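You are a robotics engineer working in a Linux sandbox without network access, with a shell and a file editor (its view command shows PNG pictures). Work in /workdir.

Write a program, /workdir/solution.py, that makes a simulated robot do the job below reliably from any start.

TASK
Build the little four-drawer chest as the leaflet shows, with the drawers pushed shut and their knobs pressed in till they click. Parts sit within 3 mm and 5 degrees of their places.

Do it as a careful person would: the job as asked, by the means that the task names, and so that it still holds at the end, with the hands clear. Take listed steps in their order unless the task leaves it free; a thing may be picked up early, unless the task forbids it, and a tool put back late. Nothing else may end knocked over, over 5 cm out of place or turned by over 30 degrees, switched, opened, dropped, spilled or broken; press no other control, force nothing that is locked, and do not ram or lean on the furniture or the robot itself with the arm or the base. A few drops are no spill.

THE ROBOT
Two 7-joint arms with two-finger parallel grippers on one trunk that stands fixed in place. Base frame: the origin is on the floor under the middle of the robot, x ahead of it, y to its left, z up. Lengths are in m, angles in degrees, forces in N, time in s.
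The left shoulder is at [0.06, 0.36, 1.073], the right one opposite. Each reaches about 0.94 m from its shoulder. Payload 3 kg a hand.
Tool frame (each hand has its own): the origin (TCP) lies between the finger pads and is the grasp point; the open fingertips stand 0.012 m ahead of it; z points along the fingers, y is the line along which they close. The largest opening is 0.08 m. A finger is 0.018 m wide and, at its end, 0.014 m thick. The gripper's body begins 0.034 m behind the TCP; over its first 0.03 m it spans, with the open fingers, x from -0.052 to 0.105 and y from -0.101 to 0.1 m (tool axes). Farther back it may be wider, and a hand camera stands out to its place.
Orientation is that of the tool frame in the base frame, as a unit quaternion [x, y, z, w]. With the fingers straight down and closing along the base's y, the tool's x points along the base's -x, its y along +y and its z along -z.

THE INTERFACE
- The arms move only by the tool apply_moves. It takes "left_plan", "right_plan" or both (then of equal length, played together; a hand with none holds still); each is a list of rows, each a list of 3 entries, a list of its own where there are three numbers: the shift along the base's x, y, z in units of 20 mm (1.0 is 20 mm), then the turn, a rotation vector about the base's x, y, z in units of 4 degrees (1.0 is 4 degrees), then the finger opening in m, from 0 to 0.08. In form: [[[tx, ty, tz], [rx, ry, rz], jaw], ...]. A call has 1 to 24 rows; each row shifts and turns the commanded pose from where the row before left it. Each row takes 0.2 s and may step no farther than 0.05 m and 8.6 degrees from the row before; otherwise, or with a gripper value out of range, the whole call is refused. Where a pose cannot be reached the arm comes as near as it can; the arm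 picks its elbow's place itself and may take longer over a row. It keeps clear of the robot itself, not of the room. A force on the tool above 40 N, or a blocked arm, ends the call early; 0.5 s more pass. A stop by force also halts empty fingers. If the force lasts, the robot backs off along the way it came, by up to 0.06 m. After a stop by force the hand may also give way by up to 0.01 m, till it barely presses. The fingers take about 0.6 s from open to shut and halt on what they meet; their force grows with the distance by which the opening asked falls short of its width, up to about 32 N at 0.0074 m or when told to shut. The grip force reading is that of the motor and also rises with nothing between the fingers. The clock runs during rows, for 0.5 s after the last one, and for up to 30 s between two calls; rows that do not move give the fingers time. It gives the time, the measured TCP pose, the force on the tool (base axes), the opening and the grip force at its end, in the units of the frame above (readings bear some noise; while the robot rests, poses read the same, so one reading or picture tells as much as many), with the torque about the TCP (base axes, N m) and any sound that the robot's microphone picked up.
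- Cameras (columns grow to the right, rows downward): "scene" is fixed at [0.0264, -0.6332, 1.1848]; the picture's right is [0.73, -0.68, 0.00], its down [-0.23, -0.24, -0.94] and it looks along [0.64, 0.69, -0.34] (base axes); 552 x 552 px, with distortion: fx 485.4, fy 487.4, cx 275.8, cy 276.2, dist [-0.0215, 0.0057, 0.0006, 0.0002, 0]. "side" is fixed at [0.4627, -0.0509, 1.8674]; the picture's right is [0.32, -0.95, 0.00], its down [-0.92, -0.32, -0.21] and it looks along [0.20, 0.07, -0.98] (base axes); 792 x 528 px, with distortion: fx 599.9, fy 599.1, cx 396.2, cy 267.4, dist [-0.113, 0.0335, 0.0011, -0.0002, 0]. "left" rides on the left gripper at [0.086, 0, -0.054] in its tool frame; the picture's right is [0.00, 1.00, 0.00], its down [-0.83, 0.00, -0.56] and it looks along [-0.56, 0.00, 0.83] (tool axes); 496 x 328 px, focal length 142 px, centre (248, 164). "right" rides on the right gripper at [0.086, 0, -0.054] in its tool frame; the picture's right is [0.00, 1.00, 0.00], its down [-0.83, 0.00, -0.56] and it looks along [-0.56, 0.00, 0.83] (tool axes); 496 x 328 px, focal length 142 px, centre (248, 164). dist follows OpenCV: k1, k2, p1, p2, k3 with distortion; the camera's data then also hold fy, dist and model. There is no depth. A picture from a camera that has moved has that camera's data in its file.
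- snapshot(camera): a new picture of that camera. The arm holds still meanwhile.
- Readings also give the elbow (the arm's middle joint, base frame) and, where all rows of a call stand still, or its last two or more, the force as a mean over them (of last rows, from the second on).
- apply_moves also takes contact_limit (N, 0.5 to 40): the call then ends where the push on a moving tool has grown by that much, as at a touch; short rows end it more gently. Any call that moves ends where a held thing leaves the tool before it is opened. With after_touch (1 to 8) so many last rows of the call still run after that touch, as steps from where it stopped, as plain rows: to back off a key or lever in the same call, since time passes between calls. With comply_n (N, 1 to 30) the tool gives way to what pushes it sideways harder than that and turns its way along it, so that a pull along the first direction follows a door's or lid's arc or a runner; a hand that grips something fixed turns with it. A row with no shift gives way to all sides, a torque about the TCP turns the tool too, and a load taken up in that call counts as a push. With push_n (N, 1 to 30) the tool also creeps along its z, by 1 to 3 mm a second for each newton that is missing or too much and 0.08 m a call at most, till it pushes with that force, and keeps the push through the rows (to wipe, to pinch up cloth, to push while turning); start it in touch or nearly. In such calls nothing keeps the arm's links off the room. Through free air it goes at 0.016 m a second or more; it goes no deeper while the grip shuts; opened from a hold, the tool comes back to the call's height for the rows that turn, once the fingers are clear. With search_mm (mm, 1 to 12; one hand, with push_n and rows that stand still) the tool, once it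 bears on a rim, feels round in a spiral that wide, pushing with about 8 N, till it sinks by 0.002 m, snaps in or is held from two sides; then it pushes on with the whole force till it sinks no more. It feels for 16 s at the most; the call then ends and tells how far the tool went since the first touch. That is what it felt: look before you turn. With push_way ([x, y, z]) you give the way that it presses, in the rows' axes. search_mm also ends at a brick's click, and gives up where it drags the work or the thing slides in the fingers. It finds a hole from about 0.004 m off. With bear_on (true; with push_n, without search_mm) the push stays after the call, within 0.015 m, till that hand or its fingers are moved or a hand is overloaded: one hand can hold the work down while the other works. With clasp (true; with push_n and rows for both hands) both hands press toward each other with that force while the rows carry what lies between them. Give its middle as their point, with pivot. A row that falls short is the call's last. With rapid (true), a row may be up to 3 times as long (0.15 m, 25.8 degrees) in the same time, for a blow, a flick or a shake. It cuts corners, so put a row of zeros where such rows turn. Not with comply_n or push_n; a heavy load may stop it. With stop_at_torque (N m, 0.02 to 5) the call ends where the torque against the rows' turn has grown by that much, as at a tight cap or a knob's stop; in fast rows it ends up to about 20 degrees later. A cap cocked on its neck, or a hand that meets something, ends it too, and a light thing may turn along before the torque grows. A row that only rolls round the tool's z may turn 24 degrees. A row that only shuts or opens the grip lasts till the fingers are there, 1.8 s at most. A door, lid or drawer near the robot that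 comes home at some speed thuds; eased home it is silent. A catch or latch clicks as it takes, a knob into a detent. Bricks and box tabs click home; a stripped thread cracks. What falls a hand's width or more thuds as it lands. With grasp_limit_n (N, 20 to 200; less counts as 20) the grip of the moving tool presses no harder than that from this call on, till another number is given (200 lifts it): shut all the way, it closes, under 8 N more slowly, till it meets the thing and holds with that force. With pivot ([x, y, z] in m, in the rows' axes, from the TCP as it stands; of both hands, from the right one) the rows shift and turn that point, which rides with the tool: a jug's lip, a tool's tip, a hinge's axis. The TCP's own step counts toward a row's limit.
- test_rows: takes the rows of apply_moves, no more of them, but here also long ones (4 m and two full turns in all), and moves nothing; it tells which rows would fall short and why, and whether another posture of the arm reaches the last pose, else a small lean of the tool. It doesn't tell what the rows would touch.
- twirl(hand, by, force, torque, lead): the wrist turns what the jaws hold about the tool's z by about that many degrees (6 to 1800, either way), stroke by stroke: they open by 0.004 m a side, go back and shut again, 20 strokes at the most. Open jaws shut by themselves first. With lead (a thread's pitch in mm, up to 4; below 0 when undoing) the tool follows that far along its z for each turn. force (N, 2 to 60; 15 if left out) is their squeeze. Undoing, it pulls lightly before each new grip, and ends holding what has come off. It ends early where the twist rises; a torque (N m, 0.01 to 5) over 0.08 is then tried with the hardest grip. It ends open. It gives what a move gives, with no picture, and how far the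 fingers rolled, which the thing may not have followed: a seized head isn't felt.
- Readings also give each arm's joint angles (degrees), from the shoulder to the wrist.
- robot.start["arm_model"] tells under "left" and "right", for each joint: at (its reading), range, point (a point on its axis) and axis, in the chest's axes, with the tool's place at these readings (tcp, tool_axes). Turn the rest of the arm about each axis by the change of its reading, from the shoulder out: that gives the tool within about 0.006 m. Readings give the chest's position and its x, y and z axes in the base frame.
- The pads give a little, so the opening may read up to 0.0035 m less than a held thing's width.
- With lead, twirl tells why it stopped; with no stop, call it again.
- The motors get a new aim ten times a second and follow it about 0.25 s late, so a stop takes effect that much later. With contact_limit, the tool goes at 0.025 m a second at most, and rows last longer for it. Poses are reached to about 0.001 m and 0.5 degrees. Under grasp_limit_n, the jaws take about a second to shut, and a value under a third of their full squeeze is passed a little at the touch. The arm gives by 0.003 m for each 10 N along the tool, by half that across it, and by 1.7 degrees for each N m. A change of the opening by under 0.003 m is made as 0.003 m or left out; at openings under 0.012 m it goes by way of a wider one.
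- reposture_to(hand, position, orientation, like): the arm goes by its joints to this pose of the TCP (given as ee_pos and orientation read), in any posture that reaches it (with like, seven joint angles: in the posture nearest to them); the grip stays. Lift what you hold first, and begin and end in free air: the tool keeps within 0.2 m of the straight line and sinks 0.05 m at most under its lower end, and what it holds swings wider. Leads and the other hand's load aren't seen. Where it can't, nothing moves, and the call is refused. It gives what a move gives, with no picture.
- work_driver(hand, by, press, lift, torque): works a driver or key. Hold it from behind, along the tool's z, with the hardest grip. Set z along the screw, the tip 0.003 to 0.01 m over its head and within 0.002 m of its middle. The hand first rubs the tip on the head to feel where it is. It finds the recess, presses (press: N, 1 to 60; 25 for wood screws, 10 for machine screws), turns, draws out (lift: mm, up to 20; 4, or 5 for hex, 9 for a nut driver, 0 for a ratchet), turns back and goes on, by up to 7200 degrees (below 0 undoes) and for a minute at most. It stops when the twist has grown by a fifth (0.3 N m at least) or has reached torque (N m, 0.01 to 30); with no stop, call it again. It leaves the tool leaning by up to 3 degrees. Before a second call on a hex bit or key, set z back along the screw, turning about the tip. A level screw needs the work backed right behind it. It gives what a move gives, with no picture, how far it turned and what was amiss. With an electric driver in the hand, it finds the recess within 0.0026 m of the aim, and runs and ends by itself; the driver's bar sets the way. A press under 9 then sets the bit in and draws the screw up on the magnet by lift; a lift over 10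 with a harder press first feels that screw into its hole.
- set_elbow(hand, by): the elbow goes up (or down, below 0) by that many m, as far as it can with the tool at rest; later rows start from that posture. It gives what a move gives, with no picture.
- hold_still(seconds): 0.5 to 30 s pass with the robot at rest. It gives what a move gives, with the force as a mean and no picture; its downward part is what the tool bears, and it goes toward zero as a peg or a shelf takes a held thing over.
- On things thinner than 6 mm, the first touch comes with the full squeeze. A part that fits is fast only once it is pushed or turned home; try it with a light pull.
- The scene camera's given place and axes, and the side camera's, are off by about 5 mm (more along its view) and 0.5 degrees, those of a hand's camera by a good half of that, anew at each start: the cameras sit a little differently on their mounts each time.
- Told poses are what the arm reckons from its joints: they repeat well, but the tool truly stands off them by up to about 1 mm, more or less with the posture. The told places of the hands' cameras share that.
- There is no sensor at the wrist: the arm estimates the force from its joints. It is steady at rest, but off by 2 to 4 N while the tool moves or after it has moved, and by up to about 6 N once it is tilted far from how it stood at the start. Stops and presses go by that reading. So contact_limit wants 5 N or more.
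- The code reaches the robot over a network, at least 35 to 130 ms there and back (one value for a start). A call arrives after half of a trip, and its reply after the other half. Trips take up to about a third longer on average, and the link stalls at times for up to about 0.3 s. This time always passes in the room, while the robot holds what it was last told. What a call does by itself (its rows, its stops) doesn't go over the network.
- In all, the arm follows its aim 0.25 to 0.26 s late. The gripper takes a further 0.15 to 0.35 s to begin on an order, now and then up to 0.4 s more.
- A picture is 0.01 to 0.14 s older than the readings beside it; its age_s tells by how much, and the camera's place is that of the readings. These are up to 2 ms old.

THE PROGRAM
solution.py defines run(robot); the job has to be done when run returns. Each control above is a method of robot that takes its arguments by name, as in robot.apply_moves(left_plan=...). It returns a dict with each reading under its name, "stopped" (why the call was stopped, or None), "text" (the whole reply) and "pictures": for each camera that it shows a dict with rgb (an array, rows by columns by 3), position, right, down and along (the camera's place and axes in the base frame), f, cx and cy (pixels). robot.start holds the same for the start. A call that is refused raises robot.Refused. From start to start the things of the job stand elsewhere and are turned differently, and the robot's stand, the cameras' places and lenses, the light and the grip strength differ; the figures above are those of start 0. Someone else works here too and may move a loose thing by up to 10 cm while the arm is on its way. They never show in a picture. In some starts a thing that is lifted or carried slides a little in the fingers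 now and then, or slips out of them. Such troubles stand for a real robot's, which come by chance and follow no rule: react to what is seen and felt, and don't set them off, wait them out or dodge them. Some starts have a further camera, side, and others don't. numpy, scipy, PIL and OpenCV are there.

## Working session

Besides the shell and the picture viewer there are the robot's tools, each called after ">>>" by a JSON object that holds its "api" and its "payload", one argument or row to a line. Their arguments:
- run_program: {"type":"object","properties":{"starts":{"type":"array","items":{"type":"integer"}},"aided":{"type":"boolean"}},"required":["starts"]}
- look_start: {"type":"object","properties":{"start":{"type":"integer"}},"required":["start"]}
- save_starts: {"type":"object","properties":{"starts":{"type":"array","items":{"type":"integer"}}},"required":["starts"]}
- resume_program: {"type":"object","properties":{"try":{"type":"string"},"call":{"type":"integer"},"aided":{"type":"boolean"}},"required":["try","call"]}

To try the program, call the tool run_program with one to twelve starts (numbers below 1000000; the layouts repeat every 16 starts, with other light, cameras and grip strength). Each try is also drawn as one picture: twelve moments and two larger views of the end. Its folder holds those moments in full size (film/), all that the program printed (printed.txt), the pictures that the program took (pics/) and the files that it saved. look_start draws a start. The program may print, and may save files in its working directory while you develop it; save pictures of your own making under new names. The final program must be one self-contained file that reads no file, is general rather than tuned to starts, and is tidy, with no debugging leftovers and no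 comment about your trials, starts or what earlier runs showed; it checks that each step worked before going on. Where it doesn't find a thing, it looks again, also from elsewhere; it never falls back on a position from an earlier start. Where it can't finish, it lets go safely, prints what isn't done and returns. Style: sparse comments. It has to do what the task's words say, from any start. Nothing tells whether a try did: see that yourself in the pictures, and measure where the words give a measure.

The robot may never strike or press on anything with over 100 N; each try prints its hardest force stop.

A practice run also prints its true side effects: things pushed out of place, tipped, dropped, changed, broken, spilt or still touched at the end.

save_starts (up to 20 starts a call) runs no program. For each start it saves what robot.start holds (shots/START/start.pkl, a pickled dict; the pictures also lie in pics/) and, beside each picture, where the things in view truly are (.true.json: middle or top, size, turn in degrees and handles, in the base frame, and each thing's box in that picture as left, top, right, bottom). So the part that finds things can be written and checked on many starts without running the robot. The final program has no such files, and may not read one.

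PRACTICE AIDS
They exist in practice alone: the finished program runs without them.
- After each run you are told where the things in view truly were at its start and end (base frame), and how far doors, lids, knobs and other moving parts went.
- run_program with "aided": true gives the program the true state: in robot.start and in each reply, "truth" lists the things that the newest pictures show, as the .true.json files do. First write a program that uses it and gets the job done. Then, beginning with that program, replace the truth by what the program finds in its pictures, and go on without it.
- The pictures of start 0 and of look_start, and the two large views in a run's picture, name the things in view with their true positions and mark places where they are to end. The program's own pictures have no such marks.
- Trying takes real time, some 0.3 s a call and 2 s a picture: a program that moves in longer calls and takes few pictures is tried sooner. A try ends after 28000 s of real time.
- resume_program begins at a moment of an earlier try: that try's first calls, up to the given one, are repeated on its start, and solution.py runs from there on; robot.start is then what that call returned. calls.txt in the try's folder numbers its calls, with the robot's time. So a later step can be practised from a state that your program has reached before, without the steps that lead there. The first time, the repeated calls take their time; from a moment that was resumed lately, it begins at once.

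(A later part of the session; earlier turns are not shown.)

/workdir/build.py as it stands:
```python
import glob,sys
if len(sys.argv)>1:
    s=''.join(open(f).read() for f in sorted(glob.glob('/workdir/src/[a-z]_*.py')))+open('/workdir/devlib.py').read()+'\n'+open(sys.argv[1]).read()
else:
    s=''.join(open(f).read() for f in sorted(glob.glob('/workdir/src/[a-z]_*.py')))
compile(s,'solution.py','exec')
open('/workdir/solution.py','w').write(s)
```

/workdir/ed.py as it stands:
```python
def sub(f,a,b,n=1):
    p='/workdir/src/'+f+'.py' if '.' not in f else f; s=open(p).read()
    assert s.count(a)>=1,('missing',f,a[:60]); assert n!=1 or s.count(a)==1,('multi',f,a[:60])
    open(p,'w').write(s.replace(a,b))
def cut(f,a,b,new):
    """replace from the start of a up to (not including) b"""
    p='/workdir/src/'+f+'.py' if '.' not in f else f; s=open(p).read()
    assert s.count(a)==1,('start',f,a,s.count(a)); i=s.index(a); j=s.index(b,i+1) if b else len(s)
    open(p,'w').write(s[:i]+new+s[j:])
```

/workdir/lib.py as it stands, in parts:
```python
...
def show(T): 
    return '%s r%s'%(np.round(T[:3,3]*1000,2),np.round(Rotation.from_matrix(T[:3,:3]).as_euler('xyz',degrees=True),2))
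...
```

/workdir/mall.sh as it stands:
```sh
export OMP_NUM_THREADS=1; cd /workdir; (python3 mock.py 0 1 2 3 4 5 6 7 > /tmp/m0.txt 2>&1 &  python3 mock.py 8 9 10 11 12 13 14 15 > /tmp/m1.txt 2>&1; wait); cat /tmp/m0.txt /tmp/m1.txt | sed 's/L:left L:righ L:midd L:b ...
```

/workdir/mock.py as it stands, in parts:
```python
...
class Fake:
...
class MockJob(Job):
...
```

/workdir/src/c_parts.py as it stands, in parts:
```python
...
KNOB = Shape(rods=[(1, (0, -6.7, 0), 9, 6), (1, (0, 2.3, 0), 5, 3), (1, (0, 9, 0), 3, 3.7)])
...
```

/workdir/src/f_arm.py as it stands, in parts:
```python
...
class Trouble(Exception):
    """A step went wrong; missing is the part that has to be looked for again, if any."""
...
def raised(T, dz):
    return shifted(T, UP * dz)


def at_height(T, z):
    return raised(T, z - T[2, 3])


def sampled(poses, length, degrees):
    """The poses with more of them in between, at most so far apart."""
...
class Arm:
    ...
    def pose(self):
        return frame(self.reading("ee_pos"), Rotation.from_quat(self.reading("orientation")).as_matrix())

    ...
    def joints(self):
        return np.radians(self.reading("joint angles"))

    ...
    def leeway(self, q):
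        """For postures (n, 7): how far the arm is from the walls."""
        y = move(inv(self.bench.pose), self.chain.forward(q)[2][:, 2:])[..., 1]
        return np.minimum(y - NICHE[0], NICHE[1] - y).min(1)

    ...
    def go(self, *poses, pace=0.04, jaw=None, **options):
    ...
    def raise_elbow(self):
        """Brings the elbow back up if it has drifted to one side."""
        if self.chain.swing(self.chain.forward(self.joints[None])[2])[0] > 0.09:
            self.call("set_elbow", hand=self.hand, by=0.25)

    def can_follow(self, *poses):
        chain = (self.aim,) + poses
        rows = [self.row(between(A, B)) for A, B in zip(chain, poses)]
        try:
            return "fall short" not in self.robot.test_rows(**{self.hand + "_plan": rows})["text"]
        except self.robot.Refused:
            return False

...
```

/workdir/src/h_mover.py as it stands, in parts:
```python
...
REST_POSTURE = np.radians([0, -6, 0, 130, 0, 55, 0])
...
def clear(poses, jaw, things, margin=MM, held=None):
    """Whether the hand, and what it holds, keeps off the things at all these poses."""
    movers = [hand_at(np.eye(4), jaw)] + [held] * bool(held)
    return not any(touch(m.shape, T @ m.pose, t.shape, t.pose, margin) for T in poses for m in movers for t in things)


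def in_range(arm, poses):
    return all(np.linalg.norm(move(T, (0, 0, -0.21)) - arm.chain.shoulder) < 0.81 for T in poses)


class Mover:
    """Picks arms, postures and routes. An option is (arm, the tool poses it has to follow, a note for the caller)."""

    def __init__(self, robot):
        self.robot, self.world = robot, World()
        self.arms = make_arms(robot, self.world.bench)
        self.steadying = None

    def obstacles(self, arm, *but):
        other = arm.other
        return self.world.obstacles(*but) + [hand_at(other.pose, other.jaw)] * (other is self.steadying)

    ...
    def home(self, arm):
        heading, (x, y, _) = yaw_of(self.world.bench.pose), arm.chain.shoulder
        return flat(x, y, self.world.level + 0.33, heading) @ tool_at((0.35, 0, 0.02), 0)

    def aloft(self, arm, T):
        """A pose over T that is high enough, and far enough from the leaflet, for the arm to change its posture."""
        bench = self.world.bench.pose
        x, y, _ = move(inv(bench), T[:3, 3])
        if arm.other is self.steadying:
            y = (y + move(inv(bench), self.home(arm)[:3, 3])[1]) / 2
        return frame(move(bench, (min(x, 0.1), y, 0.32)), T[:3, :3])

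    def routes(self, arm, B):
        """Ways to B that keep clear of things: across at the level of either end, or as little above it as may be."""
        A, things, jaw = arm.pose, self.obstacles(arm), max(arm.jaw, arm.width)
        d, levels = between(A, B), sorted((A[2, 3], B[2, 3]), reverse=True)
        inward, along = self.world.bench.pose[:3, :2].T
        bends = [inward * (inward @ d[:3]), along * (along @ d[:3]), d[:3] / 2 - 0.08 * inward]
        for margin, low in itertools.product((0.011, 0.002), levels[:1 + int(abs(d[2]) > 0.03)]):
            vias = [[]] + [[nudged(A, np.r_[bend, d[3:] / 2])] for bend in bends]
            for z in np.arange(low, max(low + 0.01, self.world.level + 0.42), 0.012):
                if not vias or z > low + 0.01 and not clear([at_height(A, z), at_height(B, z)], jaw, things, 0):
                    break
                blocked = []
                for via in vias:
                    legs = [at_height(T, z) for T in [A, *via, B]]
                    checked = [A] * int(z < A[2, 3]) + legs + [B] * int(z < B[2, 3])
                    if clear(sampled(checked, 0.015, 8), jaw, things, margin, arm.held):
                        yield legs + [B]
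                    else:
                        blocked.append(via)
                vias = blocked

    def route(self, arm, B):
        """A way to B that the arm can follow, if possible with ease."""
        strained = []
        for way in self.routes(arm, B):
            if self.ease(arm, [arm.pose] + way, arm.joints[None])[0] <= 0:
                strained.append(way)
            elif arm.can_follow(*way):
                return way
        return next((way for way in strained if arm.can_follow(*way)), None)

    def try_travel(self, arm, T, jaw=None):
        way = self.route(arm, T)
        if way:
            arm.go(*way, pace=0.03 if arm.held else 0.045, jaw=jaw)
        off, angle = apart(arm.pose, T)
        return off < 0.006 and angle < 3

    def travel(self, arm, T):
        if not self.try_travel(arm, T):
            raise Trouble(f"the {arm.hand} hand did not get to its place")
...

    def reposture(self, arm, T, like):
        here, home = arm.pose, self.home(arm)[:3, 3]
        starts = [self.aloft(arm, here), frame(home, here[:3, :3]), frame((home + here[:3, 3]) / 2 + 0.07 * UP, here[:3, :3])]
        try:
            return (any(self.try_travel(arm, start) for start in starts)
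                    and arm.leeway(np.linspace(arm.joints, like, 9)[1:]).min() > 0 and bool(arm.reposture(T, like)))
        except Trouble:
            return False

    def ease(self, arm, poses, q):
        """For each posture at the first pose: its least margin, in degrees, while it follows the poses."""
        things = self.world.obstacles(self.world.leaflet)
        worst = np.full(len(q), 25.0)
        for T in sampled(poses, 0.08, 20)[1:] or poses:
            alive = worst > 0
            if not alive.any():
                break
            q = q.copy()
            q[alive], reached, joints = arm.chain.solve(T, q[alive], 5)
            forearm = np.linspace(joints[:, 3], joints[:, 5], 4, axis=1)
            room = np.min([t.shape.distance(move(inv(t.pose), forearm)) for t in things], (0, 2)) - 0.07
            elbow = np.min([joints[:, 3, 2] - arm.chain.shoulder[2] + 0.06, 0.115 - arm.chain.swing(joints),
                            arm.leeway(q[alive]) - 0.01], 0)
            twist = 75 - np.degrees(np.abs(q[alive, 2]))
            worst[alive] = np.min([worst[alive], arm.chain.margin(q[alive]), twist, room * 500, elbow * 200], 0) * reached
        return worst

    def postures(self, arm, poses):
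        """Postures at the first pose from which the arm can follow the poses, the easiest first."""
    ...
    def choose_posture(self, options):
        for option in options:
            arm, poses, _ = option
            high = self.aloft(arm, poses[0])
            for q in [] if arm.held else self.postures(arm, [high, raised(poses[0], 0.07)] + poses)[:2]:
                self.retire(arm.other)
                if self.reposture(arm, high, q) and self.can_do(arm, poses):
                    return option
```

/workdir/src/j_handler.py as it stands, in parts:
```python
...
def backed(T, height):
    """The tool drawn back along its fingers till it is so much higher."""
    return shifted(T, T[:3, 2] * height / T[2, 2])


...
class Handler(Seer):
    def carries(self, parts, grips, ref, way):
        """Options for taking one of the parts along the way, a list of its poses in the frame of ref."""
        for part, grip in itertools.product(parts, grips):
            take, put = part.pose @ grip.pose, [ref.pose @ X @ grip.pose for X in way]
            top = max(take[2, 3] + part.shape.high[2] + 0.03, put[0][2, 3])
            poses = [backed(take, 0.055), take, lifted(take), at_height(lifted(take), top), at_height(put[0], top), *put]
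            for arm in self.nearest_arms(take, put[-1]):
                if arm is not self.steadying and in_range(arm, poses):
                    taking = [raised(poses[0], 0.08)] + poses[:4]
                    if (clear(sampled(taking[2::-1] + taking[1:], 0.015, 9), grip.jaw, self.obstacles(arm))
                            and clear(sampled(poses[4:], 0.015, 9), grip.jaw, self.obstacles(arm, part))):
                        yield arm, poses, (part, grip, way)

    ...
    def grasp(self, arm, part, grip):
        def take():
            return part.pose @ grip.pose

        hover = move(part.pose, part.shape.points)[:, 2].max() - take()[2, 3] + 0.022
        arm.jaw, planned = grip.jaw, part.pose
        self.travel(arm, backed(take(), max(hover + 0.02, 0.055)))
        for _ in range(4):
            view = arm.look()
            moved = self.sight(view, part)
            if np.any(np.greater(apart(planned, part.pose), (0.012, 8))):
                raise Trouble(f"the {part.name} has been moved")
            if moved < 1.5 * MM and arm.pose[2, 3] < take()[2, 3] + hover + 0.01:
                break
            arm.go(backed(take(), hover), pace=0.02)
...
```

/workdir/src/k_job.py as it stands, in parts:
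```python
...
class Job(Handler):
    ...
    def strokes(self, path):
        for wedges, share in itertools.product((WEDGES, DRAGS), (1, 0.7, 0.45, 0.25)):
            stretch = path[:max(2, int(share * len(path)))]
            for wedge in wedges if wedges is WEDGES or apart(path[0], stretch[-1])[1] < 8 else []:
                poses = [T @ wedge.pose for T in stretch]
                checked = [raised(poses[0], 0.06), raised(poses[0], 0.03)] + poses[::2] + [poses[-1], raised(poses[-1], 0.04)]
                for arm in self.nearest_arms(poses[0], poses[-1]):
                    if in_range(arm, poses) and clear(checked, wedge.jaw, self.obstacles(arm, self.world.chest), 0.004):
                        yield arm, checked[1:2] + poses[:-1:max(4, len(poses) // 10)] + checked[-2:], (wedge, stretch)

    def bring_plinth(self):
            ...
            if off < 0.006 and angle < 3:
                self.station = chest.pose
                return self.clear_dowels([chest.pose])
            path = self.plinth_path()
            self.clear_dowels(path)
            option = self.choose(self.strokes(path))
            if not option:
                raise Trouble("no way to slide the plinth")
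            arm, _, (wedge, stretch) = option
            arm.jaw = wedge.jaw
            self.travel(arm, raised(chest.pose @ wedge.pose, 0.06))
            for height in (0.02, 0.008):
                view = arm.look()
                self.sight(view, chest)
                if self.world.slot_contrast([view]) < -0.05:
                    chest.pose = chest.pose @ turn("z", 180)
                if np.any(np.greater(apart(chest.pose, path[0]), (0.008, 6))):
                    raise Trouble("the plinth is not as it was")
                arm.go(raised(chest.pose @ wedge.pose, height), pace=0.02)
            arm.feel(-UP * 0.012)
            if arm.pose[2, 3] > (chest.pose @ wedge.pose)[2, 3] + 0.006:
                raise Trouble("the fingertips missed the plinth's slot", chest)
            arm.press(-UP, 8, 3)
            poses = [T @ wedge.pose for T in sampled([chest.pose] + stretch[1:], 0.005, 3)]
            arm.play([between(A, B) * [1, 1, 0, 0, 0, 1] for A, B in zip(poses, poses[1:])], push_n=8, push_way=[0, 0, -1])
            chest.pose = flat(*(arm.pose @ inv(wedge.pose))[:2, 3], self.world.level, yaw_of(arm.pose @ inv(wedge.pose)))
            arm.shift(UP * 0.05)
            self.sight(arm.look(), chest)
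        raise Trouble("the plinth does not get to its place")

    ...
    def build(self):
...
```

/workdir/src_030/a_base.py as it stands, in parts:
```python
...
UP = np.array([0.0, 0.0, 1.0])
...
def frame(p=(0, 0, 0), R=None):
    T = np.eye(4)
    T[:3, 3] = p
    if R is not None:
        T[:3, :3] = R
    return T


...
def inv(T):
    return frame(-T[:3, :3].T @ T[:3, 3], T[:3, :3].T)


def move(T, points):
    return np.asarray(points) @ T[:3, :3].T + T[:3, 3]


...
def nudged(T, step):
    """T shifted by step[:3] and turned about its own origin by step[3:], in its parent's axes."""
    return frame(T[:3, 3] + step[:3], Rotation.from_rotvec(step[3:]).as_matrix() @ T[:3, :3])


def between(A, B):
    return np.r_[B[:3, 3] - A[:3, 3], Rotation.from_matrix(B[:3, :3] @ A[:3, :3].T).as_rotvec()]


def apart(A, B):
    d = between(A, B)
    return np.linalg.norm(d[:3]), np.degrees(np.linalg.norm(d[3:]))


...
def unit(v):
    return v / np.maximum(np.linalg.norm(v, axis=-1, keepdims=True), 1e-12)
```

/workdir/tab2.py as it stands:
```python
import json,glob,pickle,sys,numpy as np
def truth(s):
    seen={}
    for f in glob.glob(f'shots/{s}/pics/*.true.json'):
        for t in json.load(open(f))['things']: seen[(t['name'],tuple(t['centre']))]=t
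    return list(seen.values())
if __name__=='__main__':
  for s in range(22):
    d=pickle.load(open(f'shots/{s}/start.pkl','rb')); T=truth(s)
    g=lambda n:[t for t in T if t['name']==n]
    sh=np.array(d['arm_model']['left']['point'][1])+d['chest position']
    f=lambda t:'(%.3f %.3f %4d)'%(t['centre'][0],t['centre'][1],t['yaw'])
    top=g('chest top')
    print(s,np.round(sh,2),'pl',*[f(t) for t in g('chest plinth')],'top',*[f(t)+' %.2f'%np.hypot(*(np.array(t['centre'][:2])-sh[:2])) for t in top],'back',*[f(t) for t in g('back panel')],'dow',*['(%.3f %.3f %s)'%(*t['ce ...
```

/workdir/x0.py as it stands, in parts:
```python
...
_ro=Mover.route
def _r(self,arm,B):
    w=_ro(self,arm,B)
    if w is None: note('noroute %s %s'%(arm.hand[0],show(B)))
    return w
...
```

```bash
cd /workdir && python3 - <<'EOF'
from ed import *
cut('src/h_mover.py','def in_range','class Mover','''def stretch(arm, T):
    """How far the wrist is from the shoulder with the tool at T."""
    return np.linalg.norm(move(T, (0, 0, -0.21)) - arm.chain.shoulder)


def in_range(arm, poses):
    return all(stretch(arm, T) < 0.81 for T in poses)


''')
cut('src/h_mover.py','    def aloft','    def routes','''    def aloft(self, arm, T):
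        """A pose over T that has room for a change of posture: high, off the leaflet and not too near the shoulder."""
        bench = self.world.bench.pose
        x, y, _ = move(inv(bench), T[:3, 3])
        if arm.other is self.steadying:
            y = (y + move(inv(bench), self.home(arm)[:3, 3])[1]) / 2
        poses = [frame(move(bench, (x, y, 0.32)), T[:3, :3]) for x in np.arange(min(x, 0.1), 0.2, 0.02)]
        return next((pose for pose in poses if stretch(arm, pose) > 0.27), poses[-1])

''')
sub('src/h_mover.py','self.postures(arm, [high, raised(poses[0], 0.07)] + poses)[:2]','self.postures(arm, [high] + poses)[:2]')
sub('src/j_handler.py','poses = [backed(take, 0.055), take,','poses = [backed(take, 0.045), take,')
sub('src/j_handler.py','max(hover + 0.02, 0.055)','max(hover + 0.02, 0.045)')
sub('src/k_job.py','stretch = path[:max','leg = path[:max')
sub('src/k_job.py','apart(path[0], stretch[-1])','apart(path[0], leg[-1])')
sub('src/k_job.py','for T in stretch]','for T in leg]')
sub('src/k_job.py','checked[-2:], (wedge, stretch)','checked[-2:], (wedge, leg)')
sub('src/k_job.py','arm, _, (wedge, stretch) = option','arm, _, (wedge, leg) = option')
sub('src/k_job.py','+ stretch[1:]','+ leg[1:]')
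EOF
grep -n "stretch" src/*.py | cut -c1-140; python3 build.py; sh mall.sh
```

```text
src/d_visionb.py:6:    """Views laid onto level planes over a stretch (x0, x1, y0, y1) of a frame."""
src/d_visionb.py:8:    def __init__(self, views, origin, stretch, cell=2 * MM, scene=()):
src/d_visionb.py:10:        self.corner = np.array([stretch[0], stretch[2]])
src/d_visionb.py:11:        self.size = (int((stretch[1] - stretch[0]) / cell) // 4 * 4, int((stretch[3] - stretch[2]) / cell) // 4 * 4)
src/e_kin.py:49:        """Degrees left to the nearest joint limit or to the stretched elbow."""
src/h_mover.py:27:def stretch(arm, T):
src/h_mover.py:33:    return all(stretch(arm, T) < 0.81 for T in poses)
src/h_mover.py:62:        return next((pose for pose in poses if stretch(arm, pose) > 0.27), poses[-1])
== 0 stroke(39) PANELS L:dowe t0 L:dowe t20 L:top H R:draw R:draw R:draw R:draw* down H R:draw KNOBS down H R:knob | sim 652 real 15
== 1 station(100 8 20) 7.4s R:dowe* t0 down stroke(27) R:left R:righ R:midd R:back R:dowe t0 R:dowe t0 R:top hold(-65 45 t30) R:draw R:draw down hold(-65 45 t30) R:draw* R:draw down hold(-65 45 t30) R:draw* R:draw down hold(-65 45 t30) R:draw R:knob R:knob down hold(-65 45 t30) R:knob** R:knob down hold(-65 45 t30) trouble: no way to take a knob
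Traceback (most recent call last):
  File "/workdir/mock.py", line 97, in <module>
    try: j.build(); j.withdraw()
         ~~~~~~~^^
  File "<string>", line 1988, in build
  File "<string>", line 1957, in attempt
  File "<string>", line 1970, in recover
  File "<string>", line 1330, in search
  File "<string>", line 1066, in find
  File "<string>", line 1049, in find_knob
TypeError: 'float' object is not subscriptable
== 8 L:dowe t0 down stroke(11) stroke(8) PANELS L:dowe t0 trouble: the left hand did not get to its place
down L:dowe t0 L:dowe t36 L:top H R:draw* R:draw R:draw R:draw down H R:draw* KNOBS down H R:knob* | sim 700 real 17
== 9 R:dowe t0 down stroke(20) stroke(12) PANELS L:dowe t0 L:dowe t0 L:top H R:draw R:draw R:draw R:draw down H R:draw KNOBS* | sim 644 real 14
== 10 L:dowe t20 down stroke(24) PANELS L:dowe t0 L:dowe t0 L:top H R:draw R:draw R:draw R:draw down H R:draw KNOBS* | sim 625 real 15
== 11 L:dowe t0 down stroke(21) stroke(13) PANELS L:dowe t0 L:dowe t20 L:top H R:draw* R:draw R:draw R:draw* down H R:draw KNOBS* | sim 644 real 18
== 12 L:dowe t20 down stroke(19) L:left L:righ L:midd R:back L:dowe t0 L:dowe t20 L:top H R:draw* R:draw R:draw down H R:draw R:draw down H R:draw R:knob R:knob* R:knob down H R:knob R:knob down H R:knob | sim 811 real 21
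== 13 L:dowe t0 down R:dowe t0 down stroke(33) PANELS L:dowe t0 R:dowe t0 L:top H R:draw R:draw R:draw R:draw down H R:draw KNOBS* | sim 693 real 15
== 14 R:dowe t0 down R:dowe t0 down stroke(10) PANELS L:dowe t0 R:dowe t0 L:top H R:draw R:draw R:draw* R:draw* down H R:draw R:knob R:knob R:knob down H R:knob R:knob down H R:knob* | sim 774 real 22
== 15 R:dowe t0 down R:dowe t0 down stroke(12) stroke(5) PANELS R:dowe t0 R:dowe t0 L:top H R:draw* R:draw R:draw R:draw R:knob R:knob* R:knob* down H R:knob* R:knob down H R:knob* | sim 761 real 22
```

```bash
cd /workdir && cat > /tmp/dbg2.py <<'EOF'
import sys; sys.path.insert(0,'/workdir')
from mock import *
n=int(sys.argv[1])
_f=MockJob.fetch
def f(s,options):
    options=list(options); arm0=s.arms[1]; q0=np.degrees(arm0.joints).round(); p0=show(inv(s.world.bench.pose)@arm0.pose)
    r=_f(s,options)
    if not r and options and options[0][2][0].shape is KNOB:
        print('\nfail; q',q0,p0,'now',np.degrees(arm0.joints).round())
        for a,poses,(part,grip,way) in options[:3]:
            high=s.aloft(a,poses[0])
            print(' ',a.hand,show(inv(s.world.bench.pose)@part.pose),[np.degrees(q).round().tolist() for q in s.postures(a,poses)],[np.degrees(q).round().tolist() for q in s.postures(a,[high]+poses)],show(inv(s.world.bench.pose)@high))
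    return r
MockJob.fetch=f
MockJob.search=lambda *a: sys.exit()
_r=Mover.reposture
def r(s,arm,T,like):
    ok=_r(s,arm,T,like)
    if not ok: print('\n reposture failed',np.degrees(arm.joints).round(),np.degrees(like).round(),arm.leeway(np.linspace(arm.joints, like, 9)).round(2))
    return ok
Mover.reposture=r
f=Fake(n); j=MockJob(f); j.n=n
j.build()
EOF
OMP_NUM_THREADS=1 python3 /tmp/dbg2.py 1 | cut -c1-400
```

```text
station(100 8 20) 8.4s R:dowe* t0 down stroke(27) R:left R:righ R:midd R:back R:dowe t0 R:dowe t0 R:top hold(-65 45 t30) R:draw R:draw down hold(-65 45 t30) R:draw* R:draw down hold(-65 45 t30) R:draw* R:draw down hold(-65 45 t30) R:draw R:knob 
fail; q [   1.   13.    8.  157. -138.   40.  -11.] [ 10.49 -60.22  55.  ] r[180. -47.  20.] now [   1.   13.    8.  157. -138.   40.  -11.]
  right [ 110.35 -305.86   18.  ] r[  0.   0. -90.] [] [] [ 151.1  -328.84  320.  ] r[180. -47.  -0.]
  right [ 110.35 -378.86   18.  ] r[  0.   0. -90.] [] [] [ 151.1  -365.34  320.  ] r[180. -47.  -0.]
R:knob down hold(-65 45 t30) R:knob** 
fail; q [   1.   17.   15.  151. -126.   41.  -18.] [-12.53   3.02  55.  ] r[180. -47.  20.] now [   1.   17.   15.  151. -126.   41.  -18.]
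  right [ 110.35 -305.86   18.  ] r[  0.   0. -90.] [] [] [ 151.1  -328.84  320.  ] r[180. -47.  -0.]
  right [ 110.35 -378.86   18.  ] r[  0.   0. -90.] [] [] [ 151.1  -365.34  320.  ] r[180. -47.  -0.]
R:knob down 
 reposture failed [  -2.   30.  -32.  130. -145.  -28.  -17.] [  0.  -6.   0. 130.   0.  55.   0.] [0.33 0.33 0.32 0.3  0.28 0.27 0.25 0.23 0.21]
hold(-65 45 t30) 
 reposture failed [  -2.   30.  -32.  130. -145.  -28.  -17.] [ -41.  -34.   -9.  167.  -76.    1. -110.] [0.33 0.31 0.28 0.25 0.23 0.22 0.21 0.21 0.21]

 reposture failed [  -2.   30.  -32.  130. -145.  -28.  -17.] [ -64.  -29.   18.  150. -140.  -13.  -35.] [0.33 0.31 0.28 0.25 0.24 0.24 0.24 0.25 0.25]

fail; q [  -2.   30.  -32.  130. -145.  -28.  -17.] [ 103.65 -232.86   57.  ] r[180.   0.   0.] now [  -2.   30.  -32.  130. -145.  -28.  -17.]
  right [ 110.35 -232.86   18.  ] r[  0.   0. -90.] [[-21.0, 2.0, 4.0, 169.0, -147.0, 39.0, -7.0], [-52.0, 2.0, 34.0, 169.0, -147.0, 40.0, -8.0], [16.0, 3.0, -33.0, 169.0, -148.0, 39.0, -5.0]] [[-41.0, -34.0, -9.0, 167.0, -76.0, 1.0, -110.0], [-64.0, -29.0, 18.0, 150.0, -140.0, -13.0, -35.0], [-79.0, -34.0, 24.0, 158.0, -103.0, -19.0, -75.0]] [ 151.1  -292.34  320.  ] r[180. -47.  -0.]
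  right [ 110.35 -378.86   18.  ] r[  0.   0. -90.] [] [] [ 151.1  -365.34  320.  ] r[180. -47.  -0.]
trouble: no way to take a knob
```

```bash
cd /workdir && sed -n 1,77p src/a_base.py && python3 - <<'EOF'
from ed import *
cut('src/h_mover.py','    def reposture(self, arm, T, like):','    def ease','''    def swing_up(self, arm):
        """Lifts the hand by turning the whole arm about its shoulder, which no limit of the wrist can hinder."""
        shoulder, way = arm.chain.shoulder, [arm.pose]
        axis = unit(np.cross(arm.pose[:3, 3] - shoulder, UP))
        step = frame(shoulder, Rotation.from_rotvec(0.06 * axis).as_matrix()) @ frame(-shoulder)
        while way[-1][2, 3] < self.world.level + 0.26 and len(way) < 20:
            way.append(step @ way[-1])
        if clear(way, arm.width, self.obstacles(arm), 0.005) and arm.can_follow(*way):
            return not arm.go(*way)["stopped"]

    def reposture(self, arm, T, like):
        here, home = arm.pose, self.home(arm)[:3, 3]
        places = (home, (home + here[:3, 3]) / 2 + 0.07 * UP)
        starts = [self.aloft(arm, here)] + [frame(p, here[:3, :3]) for p in places]
        try:
            return ((any(self.try_travel(arm, start) for start in starts) or self.swing_up(arm))
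                    and arm.leeway(np.linspace(arm.joints, like, 9)[1:]).min() > 0 and bool(arm.reposture(T, like)))
        except Trouble:
            return False

''')
EOF
python3 build.py; cat > /tmp/dbg3.py <<'EOF'
import sys; sys.path.insert(0,'/workdir')
from mock import *
import traceback
n=int(sys.argv[1])
_t=Mover.travel
def t(s,arm,T):
    try: _t(s,arm,T)
    except Trouble:
        print('\nTRAVEL',arm.hand,np.degrees(arm.joints).round(),show(inv(s.world.bench.pose)@arm.pose),'->',show(inv(s.world.bench.pose)@T),[f.name for f in traceback.extract_stack()[-4:]])
        for w in s.routes(arm,T): print('  ',len(w),round(w[0][2,3],3),s.ease(arm,[arm.pose]+w,arm.joints[None]),arm.can_follow(*w))
        raise SystemExit
Mover.travel=t
f=Fake(n); j=MockJob(f); j.n=n
j.build()
EOF
export OMP_NUM_THREADS=1; python3 /tmp/dbg2.py 1 | cut -c1-300 | grep -v "^  right" > /tmp/a1.txt & python3 /tmp/dbg3.py 8; wait; cat /tmp/a1.txt
```

```text
"""Builds the four-drawer chest. Parts are found by fitting their edges to the hand cameras' pictures."""
import copy
import functools
import itertools
import re
from collections import namedtuple

import cv2
import numpy as np
from scipy import fft, linalg, ndimage
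from scipy.spatial import cKDTree
from scipy.spatial.transform import Rotation

MM = 0.001
UP = np.array([0.0, 0.0, 1.0])
HANDS = ("left", "right")


# ---------------------------------------------------------------- frames

def frame(p=(0, 0, 0), R=None):
    T = np.eye(4)
    T[:3, 3] = p
    if R is not None:
        T[:3, :3] = R
    return T


def mm(x, y, z):
    return frame(np.array([x, y, z]) * MM)


def turn(axis, degrees):
    return frame(R=Rotation.from_euler(axis, degrees, degrees=True).as_matrix())


def inv(T):
    return frame(-T[:3, :3].T @ T[:3, 3], T[:3, :3].T)


def move(T, points):
    return np.asarray(points) @ T[:3, :3].T + T[:3, 3]


def shifted(T, d):
    return frame(d) @ T


def nudged(T, step):
    """T shifted by step[:3] and turned about its own origin by step[3:], in its parent's axes."""
    return frame(T[:3, 3] + step[:3], Rotation.from_rotvec(step[3:]).as_matrix() @ T[:3, :3])


def between(A, B):
    return np.r_[B[:3, 3] - A[:3, 3], Rotation.from_matrix(B[:3, :3] @ A[:3, :3].T).as_rotvec()]


def apart(A, B):
    d = between(A, B)
    return np.linalg.norm(d[:3]), np.degrees(np.linalg.norm(d[3:]))


def yaw_of(T):
    return np.degrees(np.arctan2(T[1, 0], T[0, 0]))


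def flat(x, y, z, yaw):
    return frame((x, y, z)) @ turn("z", yaw)


def wrap(degrees):
    return (degrees + 180) % 360 - 180


def unit(v):
    return v / np.maximum(np.linalg.norm(v, axis=-1, keepdims=True), 1e-12)

station(135 19 0) 0.2s L:dowe t0 down stroke(11) stroke(8) L:left L:righ L:midd L:back L:dowe t0 
TRAVEL left [43. 57. -4. 74.  5. 49. 37.] [  35. -160.   43.] r[-180.    0. -180.] -> [135.    86.36 167.  ] r[180.   0.   0.] ['fit_dowel', 'fit_from_above', 'lower', 't']
   3 0.907 [0.] False
   4 0.907 [-0.] False
   4 0.907 [0.] False
   4 0.907 [0.] False
   3 0.907 [0.] False
   4 0.907 [-0.] False
   4 0.907 [0.] False
   4 0.907 [0.] False
station(100 8 20) 7.9s R:dowe* t0 down stroke(27) R:left R:righ R:midd R:back R:dowe t0 R:dowe t0 R:top hold(-65 45 t30) R:draw R:draw down hold(-65 45 t30) R:draw* R:draw down hold(-65 45 t30) R:draw* R:draw down hold(-65 45 t30) R:draw R:knob 
fail; q [   1.   13.    8.  157. -138.   40.  -11.] [ 10.49 -60.22  55.  ] r[180. -47.  20.] now [   1.   13.    8.  157. -138.   40.  -11.]
R:knob down hold(-65 45 t30) R:knob** 
fail; q [   1.   17.   15.  151. -126.   41.  -18.] [-12.53   3.02  55.  ] r[180. -47.  20.] now [   1.   17.   15.  151. -126.   41.  -18.]
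R:knob down hold(-65 45 t30) R:knob* 
fail; q [   4.    7.   13.  153. -120.   35.  -25.] [-12.53   3.02 106.  ] r[180. -47.  20.] now [   4.    7.   13.  153. -120.   35.  -25.]
R:knob down trouble: the right elbow is too near the wall

 reposture failed [  57.  -74.  -59.  133.  -49.  114. -188.] [  0.  -6.   0. 130.   0.  55.   0.] [-0.06 -0.05 -0.03  0.    0.04  0.09  0.13  0.18  0.21]
hold(-65 45 t30) 
 reposture failed [  59.  -76.  -59.  133.  -50.  116. -187.] [ -41.  -34.   -9.  167.  -76.    1. -110.] [-0.06 -0.06 -0.04 -0.01  0.03  0.08  0.13  0.18  0.21]

 reposture failed [  59.  -76.  -59.  133.  -50.  116. -187.] [ -64.  -29.   18.  150. -140.  -13.  -35.] [-0.06 -0.06 -0.03  0.01  0.07  0.13  0.2   0.25  0.25]

fail; q [  57.  -74.  -59.  133.  -49.  114. -188.] [ 103.02 -280.7   350.  ] r[-170.23   12.87   74.33] now [  59.  -76.  -59.  133.  -50.  116. -187.]
trouble: no way to take a knob
```

```bash
cd /workdir && python3 - <<'EOF'
from ed import *
cut('src/h_mover.py','    def routes','    def swing_up','''    def routes(self, arm, B):
        """Ways to B that keep clear of things: across at the level of either end, or as little above it as may be."""
        A, things, jaw = arm.pose, self.obstacles(arm), max(arm.jaw, arm.width)
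        d, levels = between(A, B), sorted((A[2, 3], B[2, 3]), reverse=True)
        inward, along = self.world.bench.pose[:3, :2].T
        bends = [inward * (inward @ d[:3]), along * (along @ d[:3]), d[:3] / 2 - 0.08 * inward]
        halves = [np.r_[bend, d[3:] / 2] for bend in bends]
        if apart(A, B)[1] > 170:
            halves += [np.r_[bend, d[3:] / 2 - np.pi * unit(d[3:])] for bend in [d[:3] / 2] + bends]
        for margin, low in itertools.product((0.011, 0.002), levels[:1 + int(abs(d[2]) > 0.03)]):
            vias = [[]] + [[nudged(A, half)] for half in halves]
            for z in np.arange(low, max(low + 0.01, self.world.level + 0.42), 0.012):
                if not vias or z > low + 0.01 and not clear([at_height(A, z), at_height(B, z)], jaw, things, 0):
                    break
                blocked = []
                for via in vias:
                    legs = [at_height(T, z) for T in [A, *via, B]]
                    checked = [A] * int(z < A[2, 3]) + legs + [B] * int(z < B[2, 3])
                    if clear(sampled(checked, 0.015, 8), jaw, things, margin, arm.held):
                        yield legs + [B]
                    else:
                        blocked.append(via)
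                vias = blocked

    def route(self, arm, B, may_strain=True):
        """A way to B that the arm can follow, if possible with ease."""
        strained = []
        for way in self.routes(arm, B):
            if self.ease(arm, [arm.pose] + way, arm.joints[None])[0] <= 0:
                strained.append(way)
            elif arm.can_follow(*way):
                return way
        return next((way for way in strained if may_strain and arm.can_follow(*way)), None)

    def try_travel(self, arm, T, jaw=None, may_strain=True):
        way = self.route(arm, T, may_strain)
        if way:
            arm.go(*way, pace=0.03 if arm.held else 0.045, jaw=jaw)
        off, angle = apart(arm.pose, T)
        return off < 0.006 and angle < 3

    def travel(self, arm, T):
        if not self.try_travel(arm, T):
            raise Trouble(f"the {arm.hand} hand did not get to its place")

    def retire(self, arm):
        home = self.home(arm)
        if arm is not self.steadying and apart(arm.pose, home)[0] > 0.03:
            arm.raise_elbow()
            if not self.try_travel(arm, home, may_strain=False) and not arm.held:
                self.reposture(arm, home, REST_POSTURE)

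''')
cut('src/h_mover.py','    def reposture(self, arm, T, like):','    def ease','''    def reposture(self, arm, T, like):
        here, home = arm.pose, self.home(arm)[:3, 3]
        places = (home, (home + here[:3, 3]) / 2 + 0.07 * UP)
        starts = [self.aloft(arm, here)] + [frame(p, here[:3, :3]) for p in places]
        try:
            if any(self.try_travel(arm, start, may_strain=False) for start in starts) or self.swing_up(arm):
                leeway = arm.leeway(np.linspace(arm.joints, like, 9))
                return leeway.min() >= min(0, leeway[0]) and bool(arm.reposture(T, like))
        except Trouble:
            return False

''')
EOF
sed -i 's/^def _r(self,arm,B):/def _r(self,arm,B,*a):/; s/w=_ro(self,arm,B)/w=_ro(self,arm,B,*a)/' x0.py
python3 build.py; sh mall.sh
```

```text
== 0 stroke(39) PANELS L:dowe t0 L:dowe t20 L:top H R:draw R:draw R:draw R:draw down H R:draw KNOBS down H R:knob | sim 654 real 13
== 1 station(100 8 20) 7.8s R:dowe* t0 down stroke(27) R:left R:righ R:midd R:back R:dowe t0 R:dowe t0 R:top hold(-65 45 t30) R:draw R:draw down hold(-65 45 t30) R:draw* R:draw down hold(-65 45 t30) R:draw* R:draw down hold(-65 45 t30) R:draw R:knob R:knob down hold(-65 45 t30) R:knob** R:knob down hold(-65 45 t30) R:knob* R:knob down hold(-65 45 t30) R:knob | sim 834 real 39
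== 2 R:dowe t20 down R:dowe t0 down stroke(38) L:left* L:righ L:midd L:back L:dowe t0 R:dowe t0 L:top H R:draw R:draw R:draw R:draw down H R:draw* KNOBS down H R:knob | sim 738 real 15
== 3 R:dowe t20 down stroke(36) stroke(13) PANELS L:dowe t0 L:dowe t0 L:top H R:draw* R:draw R:draw R:draw down H R:draw* KNOBS* | sim 657 real 13
== 4 R:dowe t0 down stroke(46) PANELS R:dowe t0 L:dowe t20 L:top H R:draw* R:draw R:draw* R:draw down H R:draw R:knob R:knob R:knob down H R:knob R:knob down H R:knob | sim 758 real 15
== 5 L:dowe t0 down L:dowe t0 down stroke(51) PANELS L:dowe t0 L:dowe t0 L:top H R:draw R:draw R:draw R:draw down H R:draw R:knob R:knob R:knob* R:knob down H R:knob* | sim 736 real 14
== 6 stroke(12) PANELS L:dowe t0 L:dowe t0 L:top H R:draw* R:draw R:draw R:draw down H R:draw* R:knob R:knob R:knob* R:knob down H R:knob* | sim 648 real 12
== 7 L:dowe t0 down stroke(11) PANELS L:dowe t0 L:dowe t0 L:top H R:draw* R:draw R:draw R:draw down H R:draw KNOBS* | sim 641 real 12
== 8 L:dowe t0 down stroke(11) stroke(8) PANELS L:dowe t0 L:dowe t36 L:top H R:draw* R:draw R:draw R:draw down H R:draw* KNOBS down H R:knob* | sim 682 real 14
== 9 R:dowe t0 down stroke(20) stroke(12) PANELS L:dowe t0 L:dowe t0 L:top H R:draw R:draw R:draw R:draw down H R:draw KNOBS* | sim 647 real 13
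== 10 L:dowe t20 down stroke(24) PANELS L:dowe t0 L:dowe t0 L:top H R:draw R:draw R:draw R:draw down H R:draw KNOBS* | sim 628 real 13
== 11 L:dowe t0 down stroke(21) stroke(13) PANELS L:dowe t0 L:dowe t20 L:top H R:draw* R:draw R:draw R:draw down H R:draw KNOBS* | sim 645 real 15
== 12 L:dowe t20 down stroke(19) L:left L:righ L:midd R:back L:dowe t0 L:dowe t20 L:top H R:draw* R:draw R:draw down H R:draw R:draw down H R:draw R:knob R:knob* R:knob down H R:knob R:knob down H R:knob | sim 814 real 18
== 13 L:dowe t0 down R:dowe t0 down stroke(33) PANELS L:dowe t0 R:dowe t0 L:top H R:draw R:draw R:draw R:draw down H R:draw KNOBS* | sim 696 real 13
== 14 R:dowe t0 down R:dowe t0 down stroke(10) PANELS L:dowe t0 R:dowe t0 L:top H R:draw R:draw R:draw* R:draw down H R:draw R:knob R:knob R:knob down H R:knob R:knob down H R:knob* | sim 778 real 14
== 15 R:dowe t0 down R:dowe t0 down stroke(12) stroke(5) PANELS R:dowe t0 R:dowe t0 L:top H R:draw* R:draw R:draw R:draw R:knob R:knob* R:knob down H R:knob* R:knob down H R:knob* | sim 764 real 18
```

```bash
cd /workdir && rm -rf src_040 && cp -r src src_040 && python3 build.py x0.py
```

```text
(no output)
```

>>> {"api": "run_program", "payload": {
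  "starts": [33,47,42,44],
  "aided": true
}}

```text
start 33: the program ran to its end; ended at 820 s after 633 calls; force stops 0; side effects: none; picture: runs/040_start33/film.png
truly, at the start (base frame, m): chest plinth middle [0.624, -0.445, 0.751], turned 118.0 degrees; left side panel middle [0.82, -0.095, 0.801], turned -140.0 degrees; right side panel middle [0.725, -0.175, 0.801], turned -140.0 degrees; middle panel middle [0.77, -0.133, 0.801], turned -140.0 degrees; back panel middle [0.673, -0.234, 0.797], turned -50.0 degrees; dowel middle [0.725, -0.261, 0.764], turned -18.0 degrees; dowel middle [0.468, -0.349, 0.755], turned 77.0 degrees; chest top middle [0.88, -0.256, 0.768], turned -140.0 degrees; small drawer middle [0.538, -0.567, 0.771], turned -135.0 degrees; small drawer middle [0.487, -0.619, 0.771], turned -135.0 degrees; small drawer middle [0.435, -0.67, 0.771], turned -135.0 degrees; small drawer middle [0.384, -0.722, 0.771], turned -135.0 degrees; drawer knob middle [0.45, -0.478, 0.758], turned -135.0 degrees; drawer knob middle [0.398, -0.529, 0.758], turned -135.0 degrees; drawer knob middle [0.347, -0.581, 0.758], turned -135.0 degrees; drawer knob middle [0.295, -0.633, 0.758], turned -135.0 degrees
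truly, at the end (base frame, m): chest plinth middle [0.557, -0.353, 0.751], turned -116.0 degrees; left side panel middle [0.588, -0.296, 0.806], turned -116.0 degrees; right side panel middle [0.531, -0.412, 0.806], turned -116.0 degrees; middle panel middle [0.553, -0.351, 0.806], turned -116.0 degrees; back panel middle [0.599, -0.374, 0.81], turned -116.0 degrees; dowel middle [0.586, -0.292, 0.859], turned 143.0 degrees; dowel middle [0.528, -0.413, 0.859], turned -128.0 degrees; chest top middle [0.557, -0.353, 0.877], turned -116.0 degrees; small drawer middle [0.513, -0.593, 0.771], turned -135.0 degrees; small drawer middle [0.569, -0.322, 0.784], turned -116.0 degrees; small drawer middle [0.435, -0.67, 0.771], turned -135.0 degrees; small drawer middle [0.384, -0.722, 0.771], turned -135.0 degrees; drawer knob middle [0.45, -0.478, 0.758], turned -135.0 degrees; drawer knob middle [0.398, -0.529, 0.758], turned -135.0 degrees; drawer knob middle [0.347, -0.581, 0.758], turned -135.0 degrees; drawer knob middle [0.295, -0.633, 0.758], turned -135.0 degrees
_be12 ey60 g_p133 pan167 pan197 pan229 pan257 dow404 dow459 top489 dra545 552 trouble: the drawer slipped out of the fingers
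trouble: no way to take a drawer
trouble: no way to take a drawer
trouble: no way to take a drawer
trouble: no way to take a drawer
trouble: no way to take a drawer
trouble: no way to take a drawer
Not finished: no way to take a drawer - not fitted: drawer, drawer, drawer, knob, knob, knob, knob

start 47: the program ran to its end; ended at 1016 s after 1032 calls; force stops 0; side effects: none; picture: runs/040_start47/film.png
truly, at the start (base frame, m): chest plinth middle [0.837, -0.005, 0.751], turned -89.0 degrees; left side panel middle [0.674, 0.374, 0.801], turned -91.0 degrees; right side panel middle [0.672, 0.25, 0.801], turned -91.0 degrees; middle panel middle [0.67, 0.312, 0.801], turned -91.0 degrees; back panel middle [0.682, 0.172, 0.797], turned -1.0 degrees; dowel middle [0.685, -0.006, 0.755], turned -61.0 degrees; dowel middle [0.683, 0.049, 0.755], turned 57.0 degrees; chest top middle [0.835, 0.314, 0.768], turned -91.0 degrees; small drawer middle [0.805, -0.172, 0.771], turned -83.0 degrees; small drawer middle [0.814, -0.244, 0.771], turned -83.0 degrees; small drawer middle [0.823, -0.317, 0.771], turned -83.0 degrees; small drawer middle [0.832, -0.389, 0.771], turned -83.0 degrees; drawer knob middle [0.681, -0.187, 0.758], turned -83.0 degrees; drawer knob middle [0.69, -0.259, 0.758], turned -83.0 degrees; drawer knob middle [0.698, -0.331, 0.758], turned -83.0 degrees; drawer knob middle [0.707, -0.404, 0.758], turned -83.0 degrees
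truly, at the end (base frame, m): chest plinth middle [0.733, 0.018, 0.751], turned -89.0 degrees; left side panel middle [0.755, 0.116, 0.779], turned -90.0 degrees; right side panel middle [0.672, 0.25, 0.801], turned -91.0 degrees; middle panel middle [0.67, 0.312, 0.801], turned -91.0 degrees; back panel middle [0.682, 0.174, 0.797], turned -1.0 degrees; dowel middle [0.725, -0.209, 0.764], turned -58.0 degrees; dowel middle [0.629, -0.245, 0.755], turned 57.0 degrees; chest top middle [0.835, 0.314, 0.768], turned -91.0 degrees; small drawer middle [0.805, -0.172, 0.771], turned -83.0 degrees; small drawer middle [0.814, -0.244, 0.771], turned -83.0 degrees; small drawer middle [0.823, -0.317, 0.771], turned -83.0 degrees; small drawer middle [0.832, -0.389, 0.771], turned -83.0 degrees; drawer knob middle [0.681, -0.187, 0.758], turned -83.0 degrees; drawer knob middle [0.69, -0.259, 0.758], turned -83.0 degrees; drawer knob middle [0.698, -0.331, 0.758], turned -83.0 degrees; drawer knob middle [0.707, -0.404, 0.758], turned -83.0 degrees
_be15 ey64 trouble: the dowel slipped out of the fingers
g_p206 trouble: the left side panel slipped out of the fingers
trouble: the left side panel was not found
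trouble: the left side panel was not found
trouble: the left side panel was not found
trouble: the left side panel was not found
trouble: the left side panel was not found
trouble: the left side panel was not found
Not finished: the left side panel was not found - not fitted: left side panel, right side panel, middle panel, back panel, dowel, dowel, top, drawer, drawer, drawer, drawer, knob, knob, knob, knob

start 42: the program ran to its end; ended at 1680 s after 1583 calls; force stops 0; side effects: cc knob1 on the floor; picture: runs/040_start42/film.png
truly, at the start (base frame, m): chest plinth middle [0.716, 0.089, 0.751], turned -8.0 degrees; left side panel middle [0.638, 0.462, 0.801], turned -90.0 degrees; right side panel middle [0.638, 0.338, 0.801], turned -90.0 degrees; middle panel middle [0.635, 0.4, 0.801], turned -90.0 degrees; back panel middle [0.65, 0.26, 0.797], turned 0.0 degrees; dowel middle [0.628, 0.207, 0.755], turned 138.0 degrees; dowel middle [0.733, 0.267, 0.764], turned 92.0 degrees; chest top middle [0.823, 0.345, 0.768], turned -179.0 degrees; small drawer middle [0.782, -0.071, 0.771], turned -90.0 degrees; small drawer middle [0.782, -0.144, 0.771], turned -90.0 degrees; small drawer middle [0.782, -0.217, 0.771], turned -90.0 degrees; small drawer middle [0.782, -0.29, 0.771], turned -90.0 degrees; drawer knob middle [0.656, -0.07, 0.758], turned -90.0 degrees; drawer knob middle [0.656, -0.143, 0.758], turned -90.0 degrees; drawer knob middle [0.656, -0.216, 0.758], turned -90.0 degrees; drawer knob middle [0.656, -0.289, 0.758], turned -90.0 degrees
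truly, at the end (base frame, m): chest plinth middle [0.686, 0.113, 0.751], turned -90.0 degrees; left side panel middle [0.689, 0.177, 0.806], turned -90.0 degrees; right side panel middle [0.688, 0.049, 0.806], turned -90.0 degrees; middle panel middle [0.683, 0.113, 0.806], turned -90.0 degrees; back panel middle [0.733, 0.113, 0.81], turned -90.0 degrees; dowel middle [0.685, 0.046, 0.859], turned 56.0 degrees; chest top middle [0.685, 0.114, 0.877], turned -90.0 degrees; small drawer middle [0.683, 0.08, 0.835], turned -90.0 degrees; small drawer middle [0.683, 0.08, 0.784], turned -90.0 degrees; small drawer middle [0.683, 0.147, 0.835], turned -90.0 degrees; small drawer middle [0.684, 0.147, 0.784], turned -90.0 degrees; drawer knob middle [0.631, 0.08, 0.784], turned -90.0 degrees; drawer knob middle [1.291, -0.602, 0.009], turned -16.0 degrees; drawer knob middle [0.657, -0.216, 0.758], turned -90.0 degrees; drawer knob middle [0.657, -0.289, 0.758], turned -90.0 degrees
_be14 ey64 g_p133 pan165 pan194 pan228 pan257 dow304 dow345 top373 trouble: the drawer slipped out of the fingers
dra496 503 trouble: the drawer does not go into its opening
trouble: the right hand did not get to its place
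trouble: the drawer is not where it was
dra755 762 dra795 803 dra889 897 kno920 trouble: the knob is not where it was
trouble: the knob was not found
trouble: the knob was not found
trouble: the knob was not found
trouble: the knob was not found
trouble: the knob was not found
trouble: the knob was not found
Not finished: the knob was not found - not fitted: knob, knob, knob

start 44: the program ran to its end; ended at 1084 s after 822 calls; force stops 0; side effects: none; picture: runs/040_start44/film.png
truly, at the start (base frame, m): chest plinth middle [0.754, -0.084, 0.751], turned -177.0 degrees; left side panel middle [0.638, 0.312, 0.801], turned -90.0 degrees; right side panel middle [0.638, 0.188, 0.801], turned -90.0 degrees; middle panel middle [0.635, 0.25, 0.801], turned -90.0 degrees; back panel middle [0.65, 0.11, 0.797], turned 0.0 degrees; dowel middle [0.838, 0.051, 0.755], turned -35.0 degrees; chest top middle [0.83, 0.247, 0.768], turned 11.0 degrees; small drawer middle [0.782, -0.221, 0.771], turned -90.0 degrees; small drawer middle [0.782, -0.294, 0.771], turned -90.0 degrees; small drawer middle [0.782, -0.367, 0.771], turned -90.0 degrees; small drawer middle [0.782, -0.44, 0.771], turned -90.0 degrees; drawer knob middle [0.656, -0.22, 0.758], turned -90.0 degrees; drawer knob middle [0.656, -0.293, 0.758], turned -90.0 degrees; drawer knob middle [0.656, -0.366, 0.758], turned -90.0 degrees; drawer knob middle [0.656, -0.439, 0.758], turned -90.0 degrees; panel rack middle [0.72, 0.215, 0.758], turned -90.0 degrees
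truly, at the end (base frame, m): chest plinth middle [0.68, -0.039, 0.751], turned -95.0 degrees; left side panel middle [0.688, 0.025, 0.806], turned -95.0 degrees; right side panel middle [0.678, -0.103, 0.806], turned -95.0 degrees; middle panel middle [0.677, -0.038, 0.806], turned -95.0 degrees; back panel middle [0.727, -0.043, 0.81], turned -95.0 degrees; dowel middle [0.685, 0.028, 0.859], turned 120.0 degrees; chest top middle [0.679, -0.04, 0.877], turned 86.0 degrees; small drawer middle [0.681, -0.005, 0.835], turned -95.0 degrees; small drawer middle [0.68, -0.005, 0.784], turned -95.0 degrees; small drawer middle [0.675, -0.071, 0.784], turned -95.0 degrees; small drawer middle [0.675, -0.072, 0.835], turned -95.0 degrees; drawer knob middle [0.628, -0.001, 0.784], turned -95.0 degrees; drawer knob middle [0.622, -0.067, 0.784], turned -95.0 degrees; drawer knob middle [0.628, 0.0, 0.835], turned -95.0 degrees; drawer knob middle [0.623, -0.067, 0.835], turned -95.0 degrees; net curtain middle [0.451, 0.528, 1.41], its own corners [[0.343, 0.54, 0.91], [0.541, 0.535, 0.904], [0.563, 0.529, 1.905], [0.36, 0.528, 1.912]], 1% lying open
truly, parts that move: sample box right back ear turns from 90 (shut) to 0 (open) degrees: 0 at the start, 0 to 0 on the way, 0 at the end; sample box right lid wing turns from 90 (shut) to 0 (open) degrees: 0 at the start, 0 to 0 on the way, 0 at the end; sample box right side turns from 90 (shut) to 0 (open) degrees: 0 at the start, 0 to 0 on the way, 0 at the end
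_be15 ey67 g_p143 pan174 pan204 pan237 pan266 dow317 trouble: the dowel slipped out of the fingers
dow449 top477 dra526 534 dra569 578 trouble: the drawer slipped out of the fingers
dra677 685 dra778 786 kno855 kno884 kno978 kno1066
```

```bash
cd /workdir; grep -c leant runs/040*/trace.txt; cat tv.py | head -30; for s in 33 47 42 44; do echo == $s; grep -n -B3 "left the tool" runs/040_start$s/trace.txt | cut -c1-210; done
```

```text
runs/040_start33/trace.txt:0
runs/040_start42/trace.txt:0
runs/040_start44/trace.txt:0
runs/040_start47/trace.txt:0
"""compact trace: tv.py run t0 t1 [all]"""
import sys,re,glob
d=sorted(glob.glob('runs/%s*'%sys.argv[1]))[0]; t0,t1=float(sys.argv[2]),float(sys.argv[3]); t=0; full=len(sys.argv)>4
L=open(d+'/trace.txt').read().split('\n'); 
def sq(l):
    l=re.sub(r'\s+',' ',l).replace('[ ','[').replace(' ]',']').replace("'",'').replace('apply ','').replace('contact_limit','cl')
    l=re.sub(r', push_way: \[.*?\]','',l); l=re.sub(r'stopped in row (\d+) \(\w+ hand\): the force on the tool changed.*',r'TOUCH\1',l)
    l=re.sub(r'(\d)\.([ \]])',r'\1\2',l).replace('w0.0','w').replace('r[0 0 ','r[').replace('r[-0 0 ','r[').replace(' side panel','').replace(' panel','')
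    l=re.sub(r'the \w+ tool went since the first touch: ','went',l).replace('push_n','p').replace('search_mm','S').replace('r[0 -0 ','r[').replace('r[-0 -0 ','r[').replace(' TRUE',' T').replace('# sight','#S').replace('# held','#H')
    return l[:150]
for i,l in enumerate(L):
    if not l: continue
    l,_,q=l.partition(' @')
    if sys.argv[-1]=='q': l=re.sub(r' F\[.*','',l)+' '+q.replace(', ',' ')
    l=re.sub(r'(\| )?hardest press of base[^|]*(\| )?','',l)
    if l[0]!='#': t=float(l.split()[0])
    if t0<=t<=t1:
        nxt=L[i+1] if i+1<len(L) else ''
        plain=l[0]!='#' and '{' not in l and re.search(r'w0\.\d+ *$',l)
        if full or not plain or '{' in nxt: print(sq(l))
== 33
== 47
== 42
== 44
```

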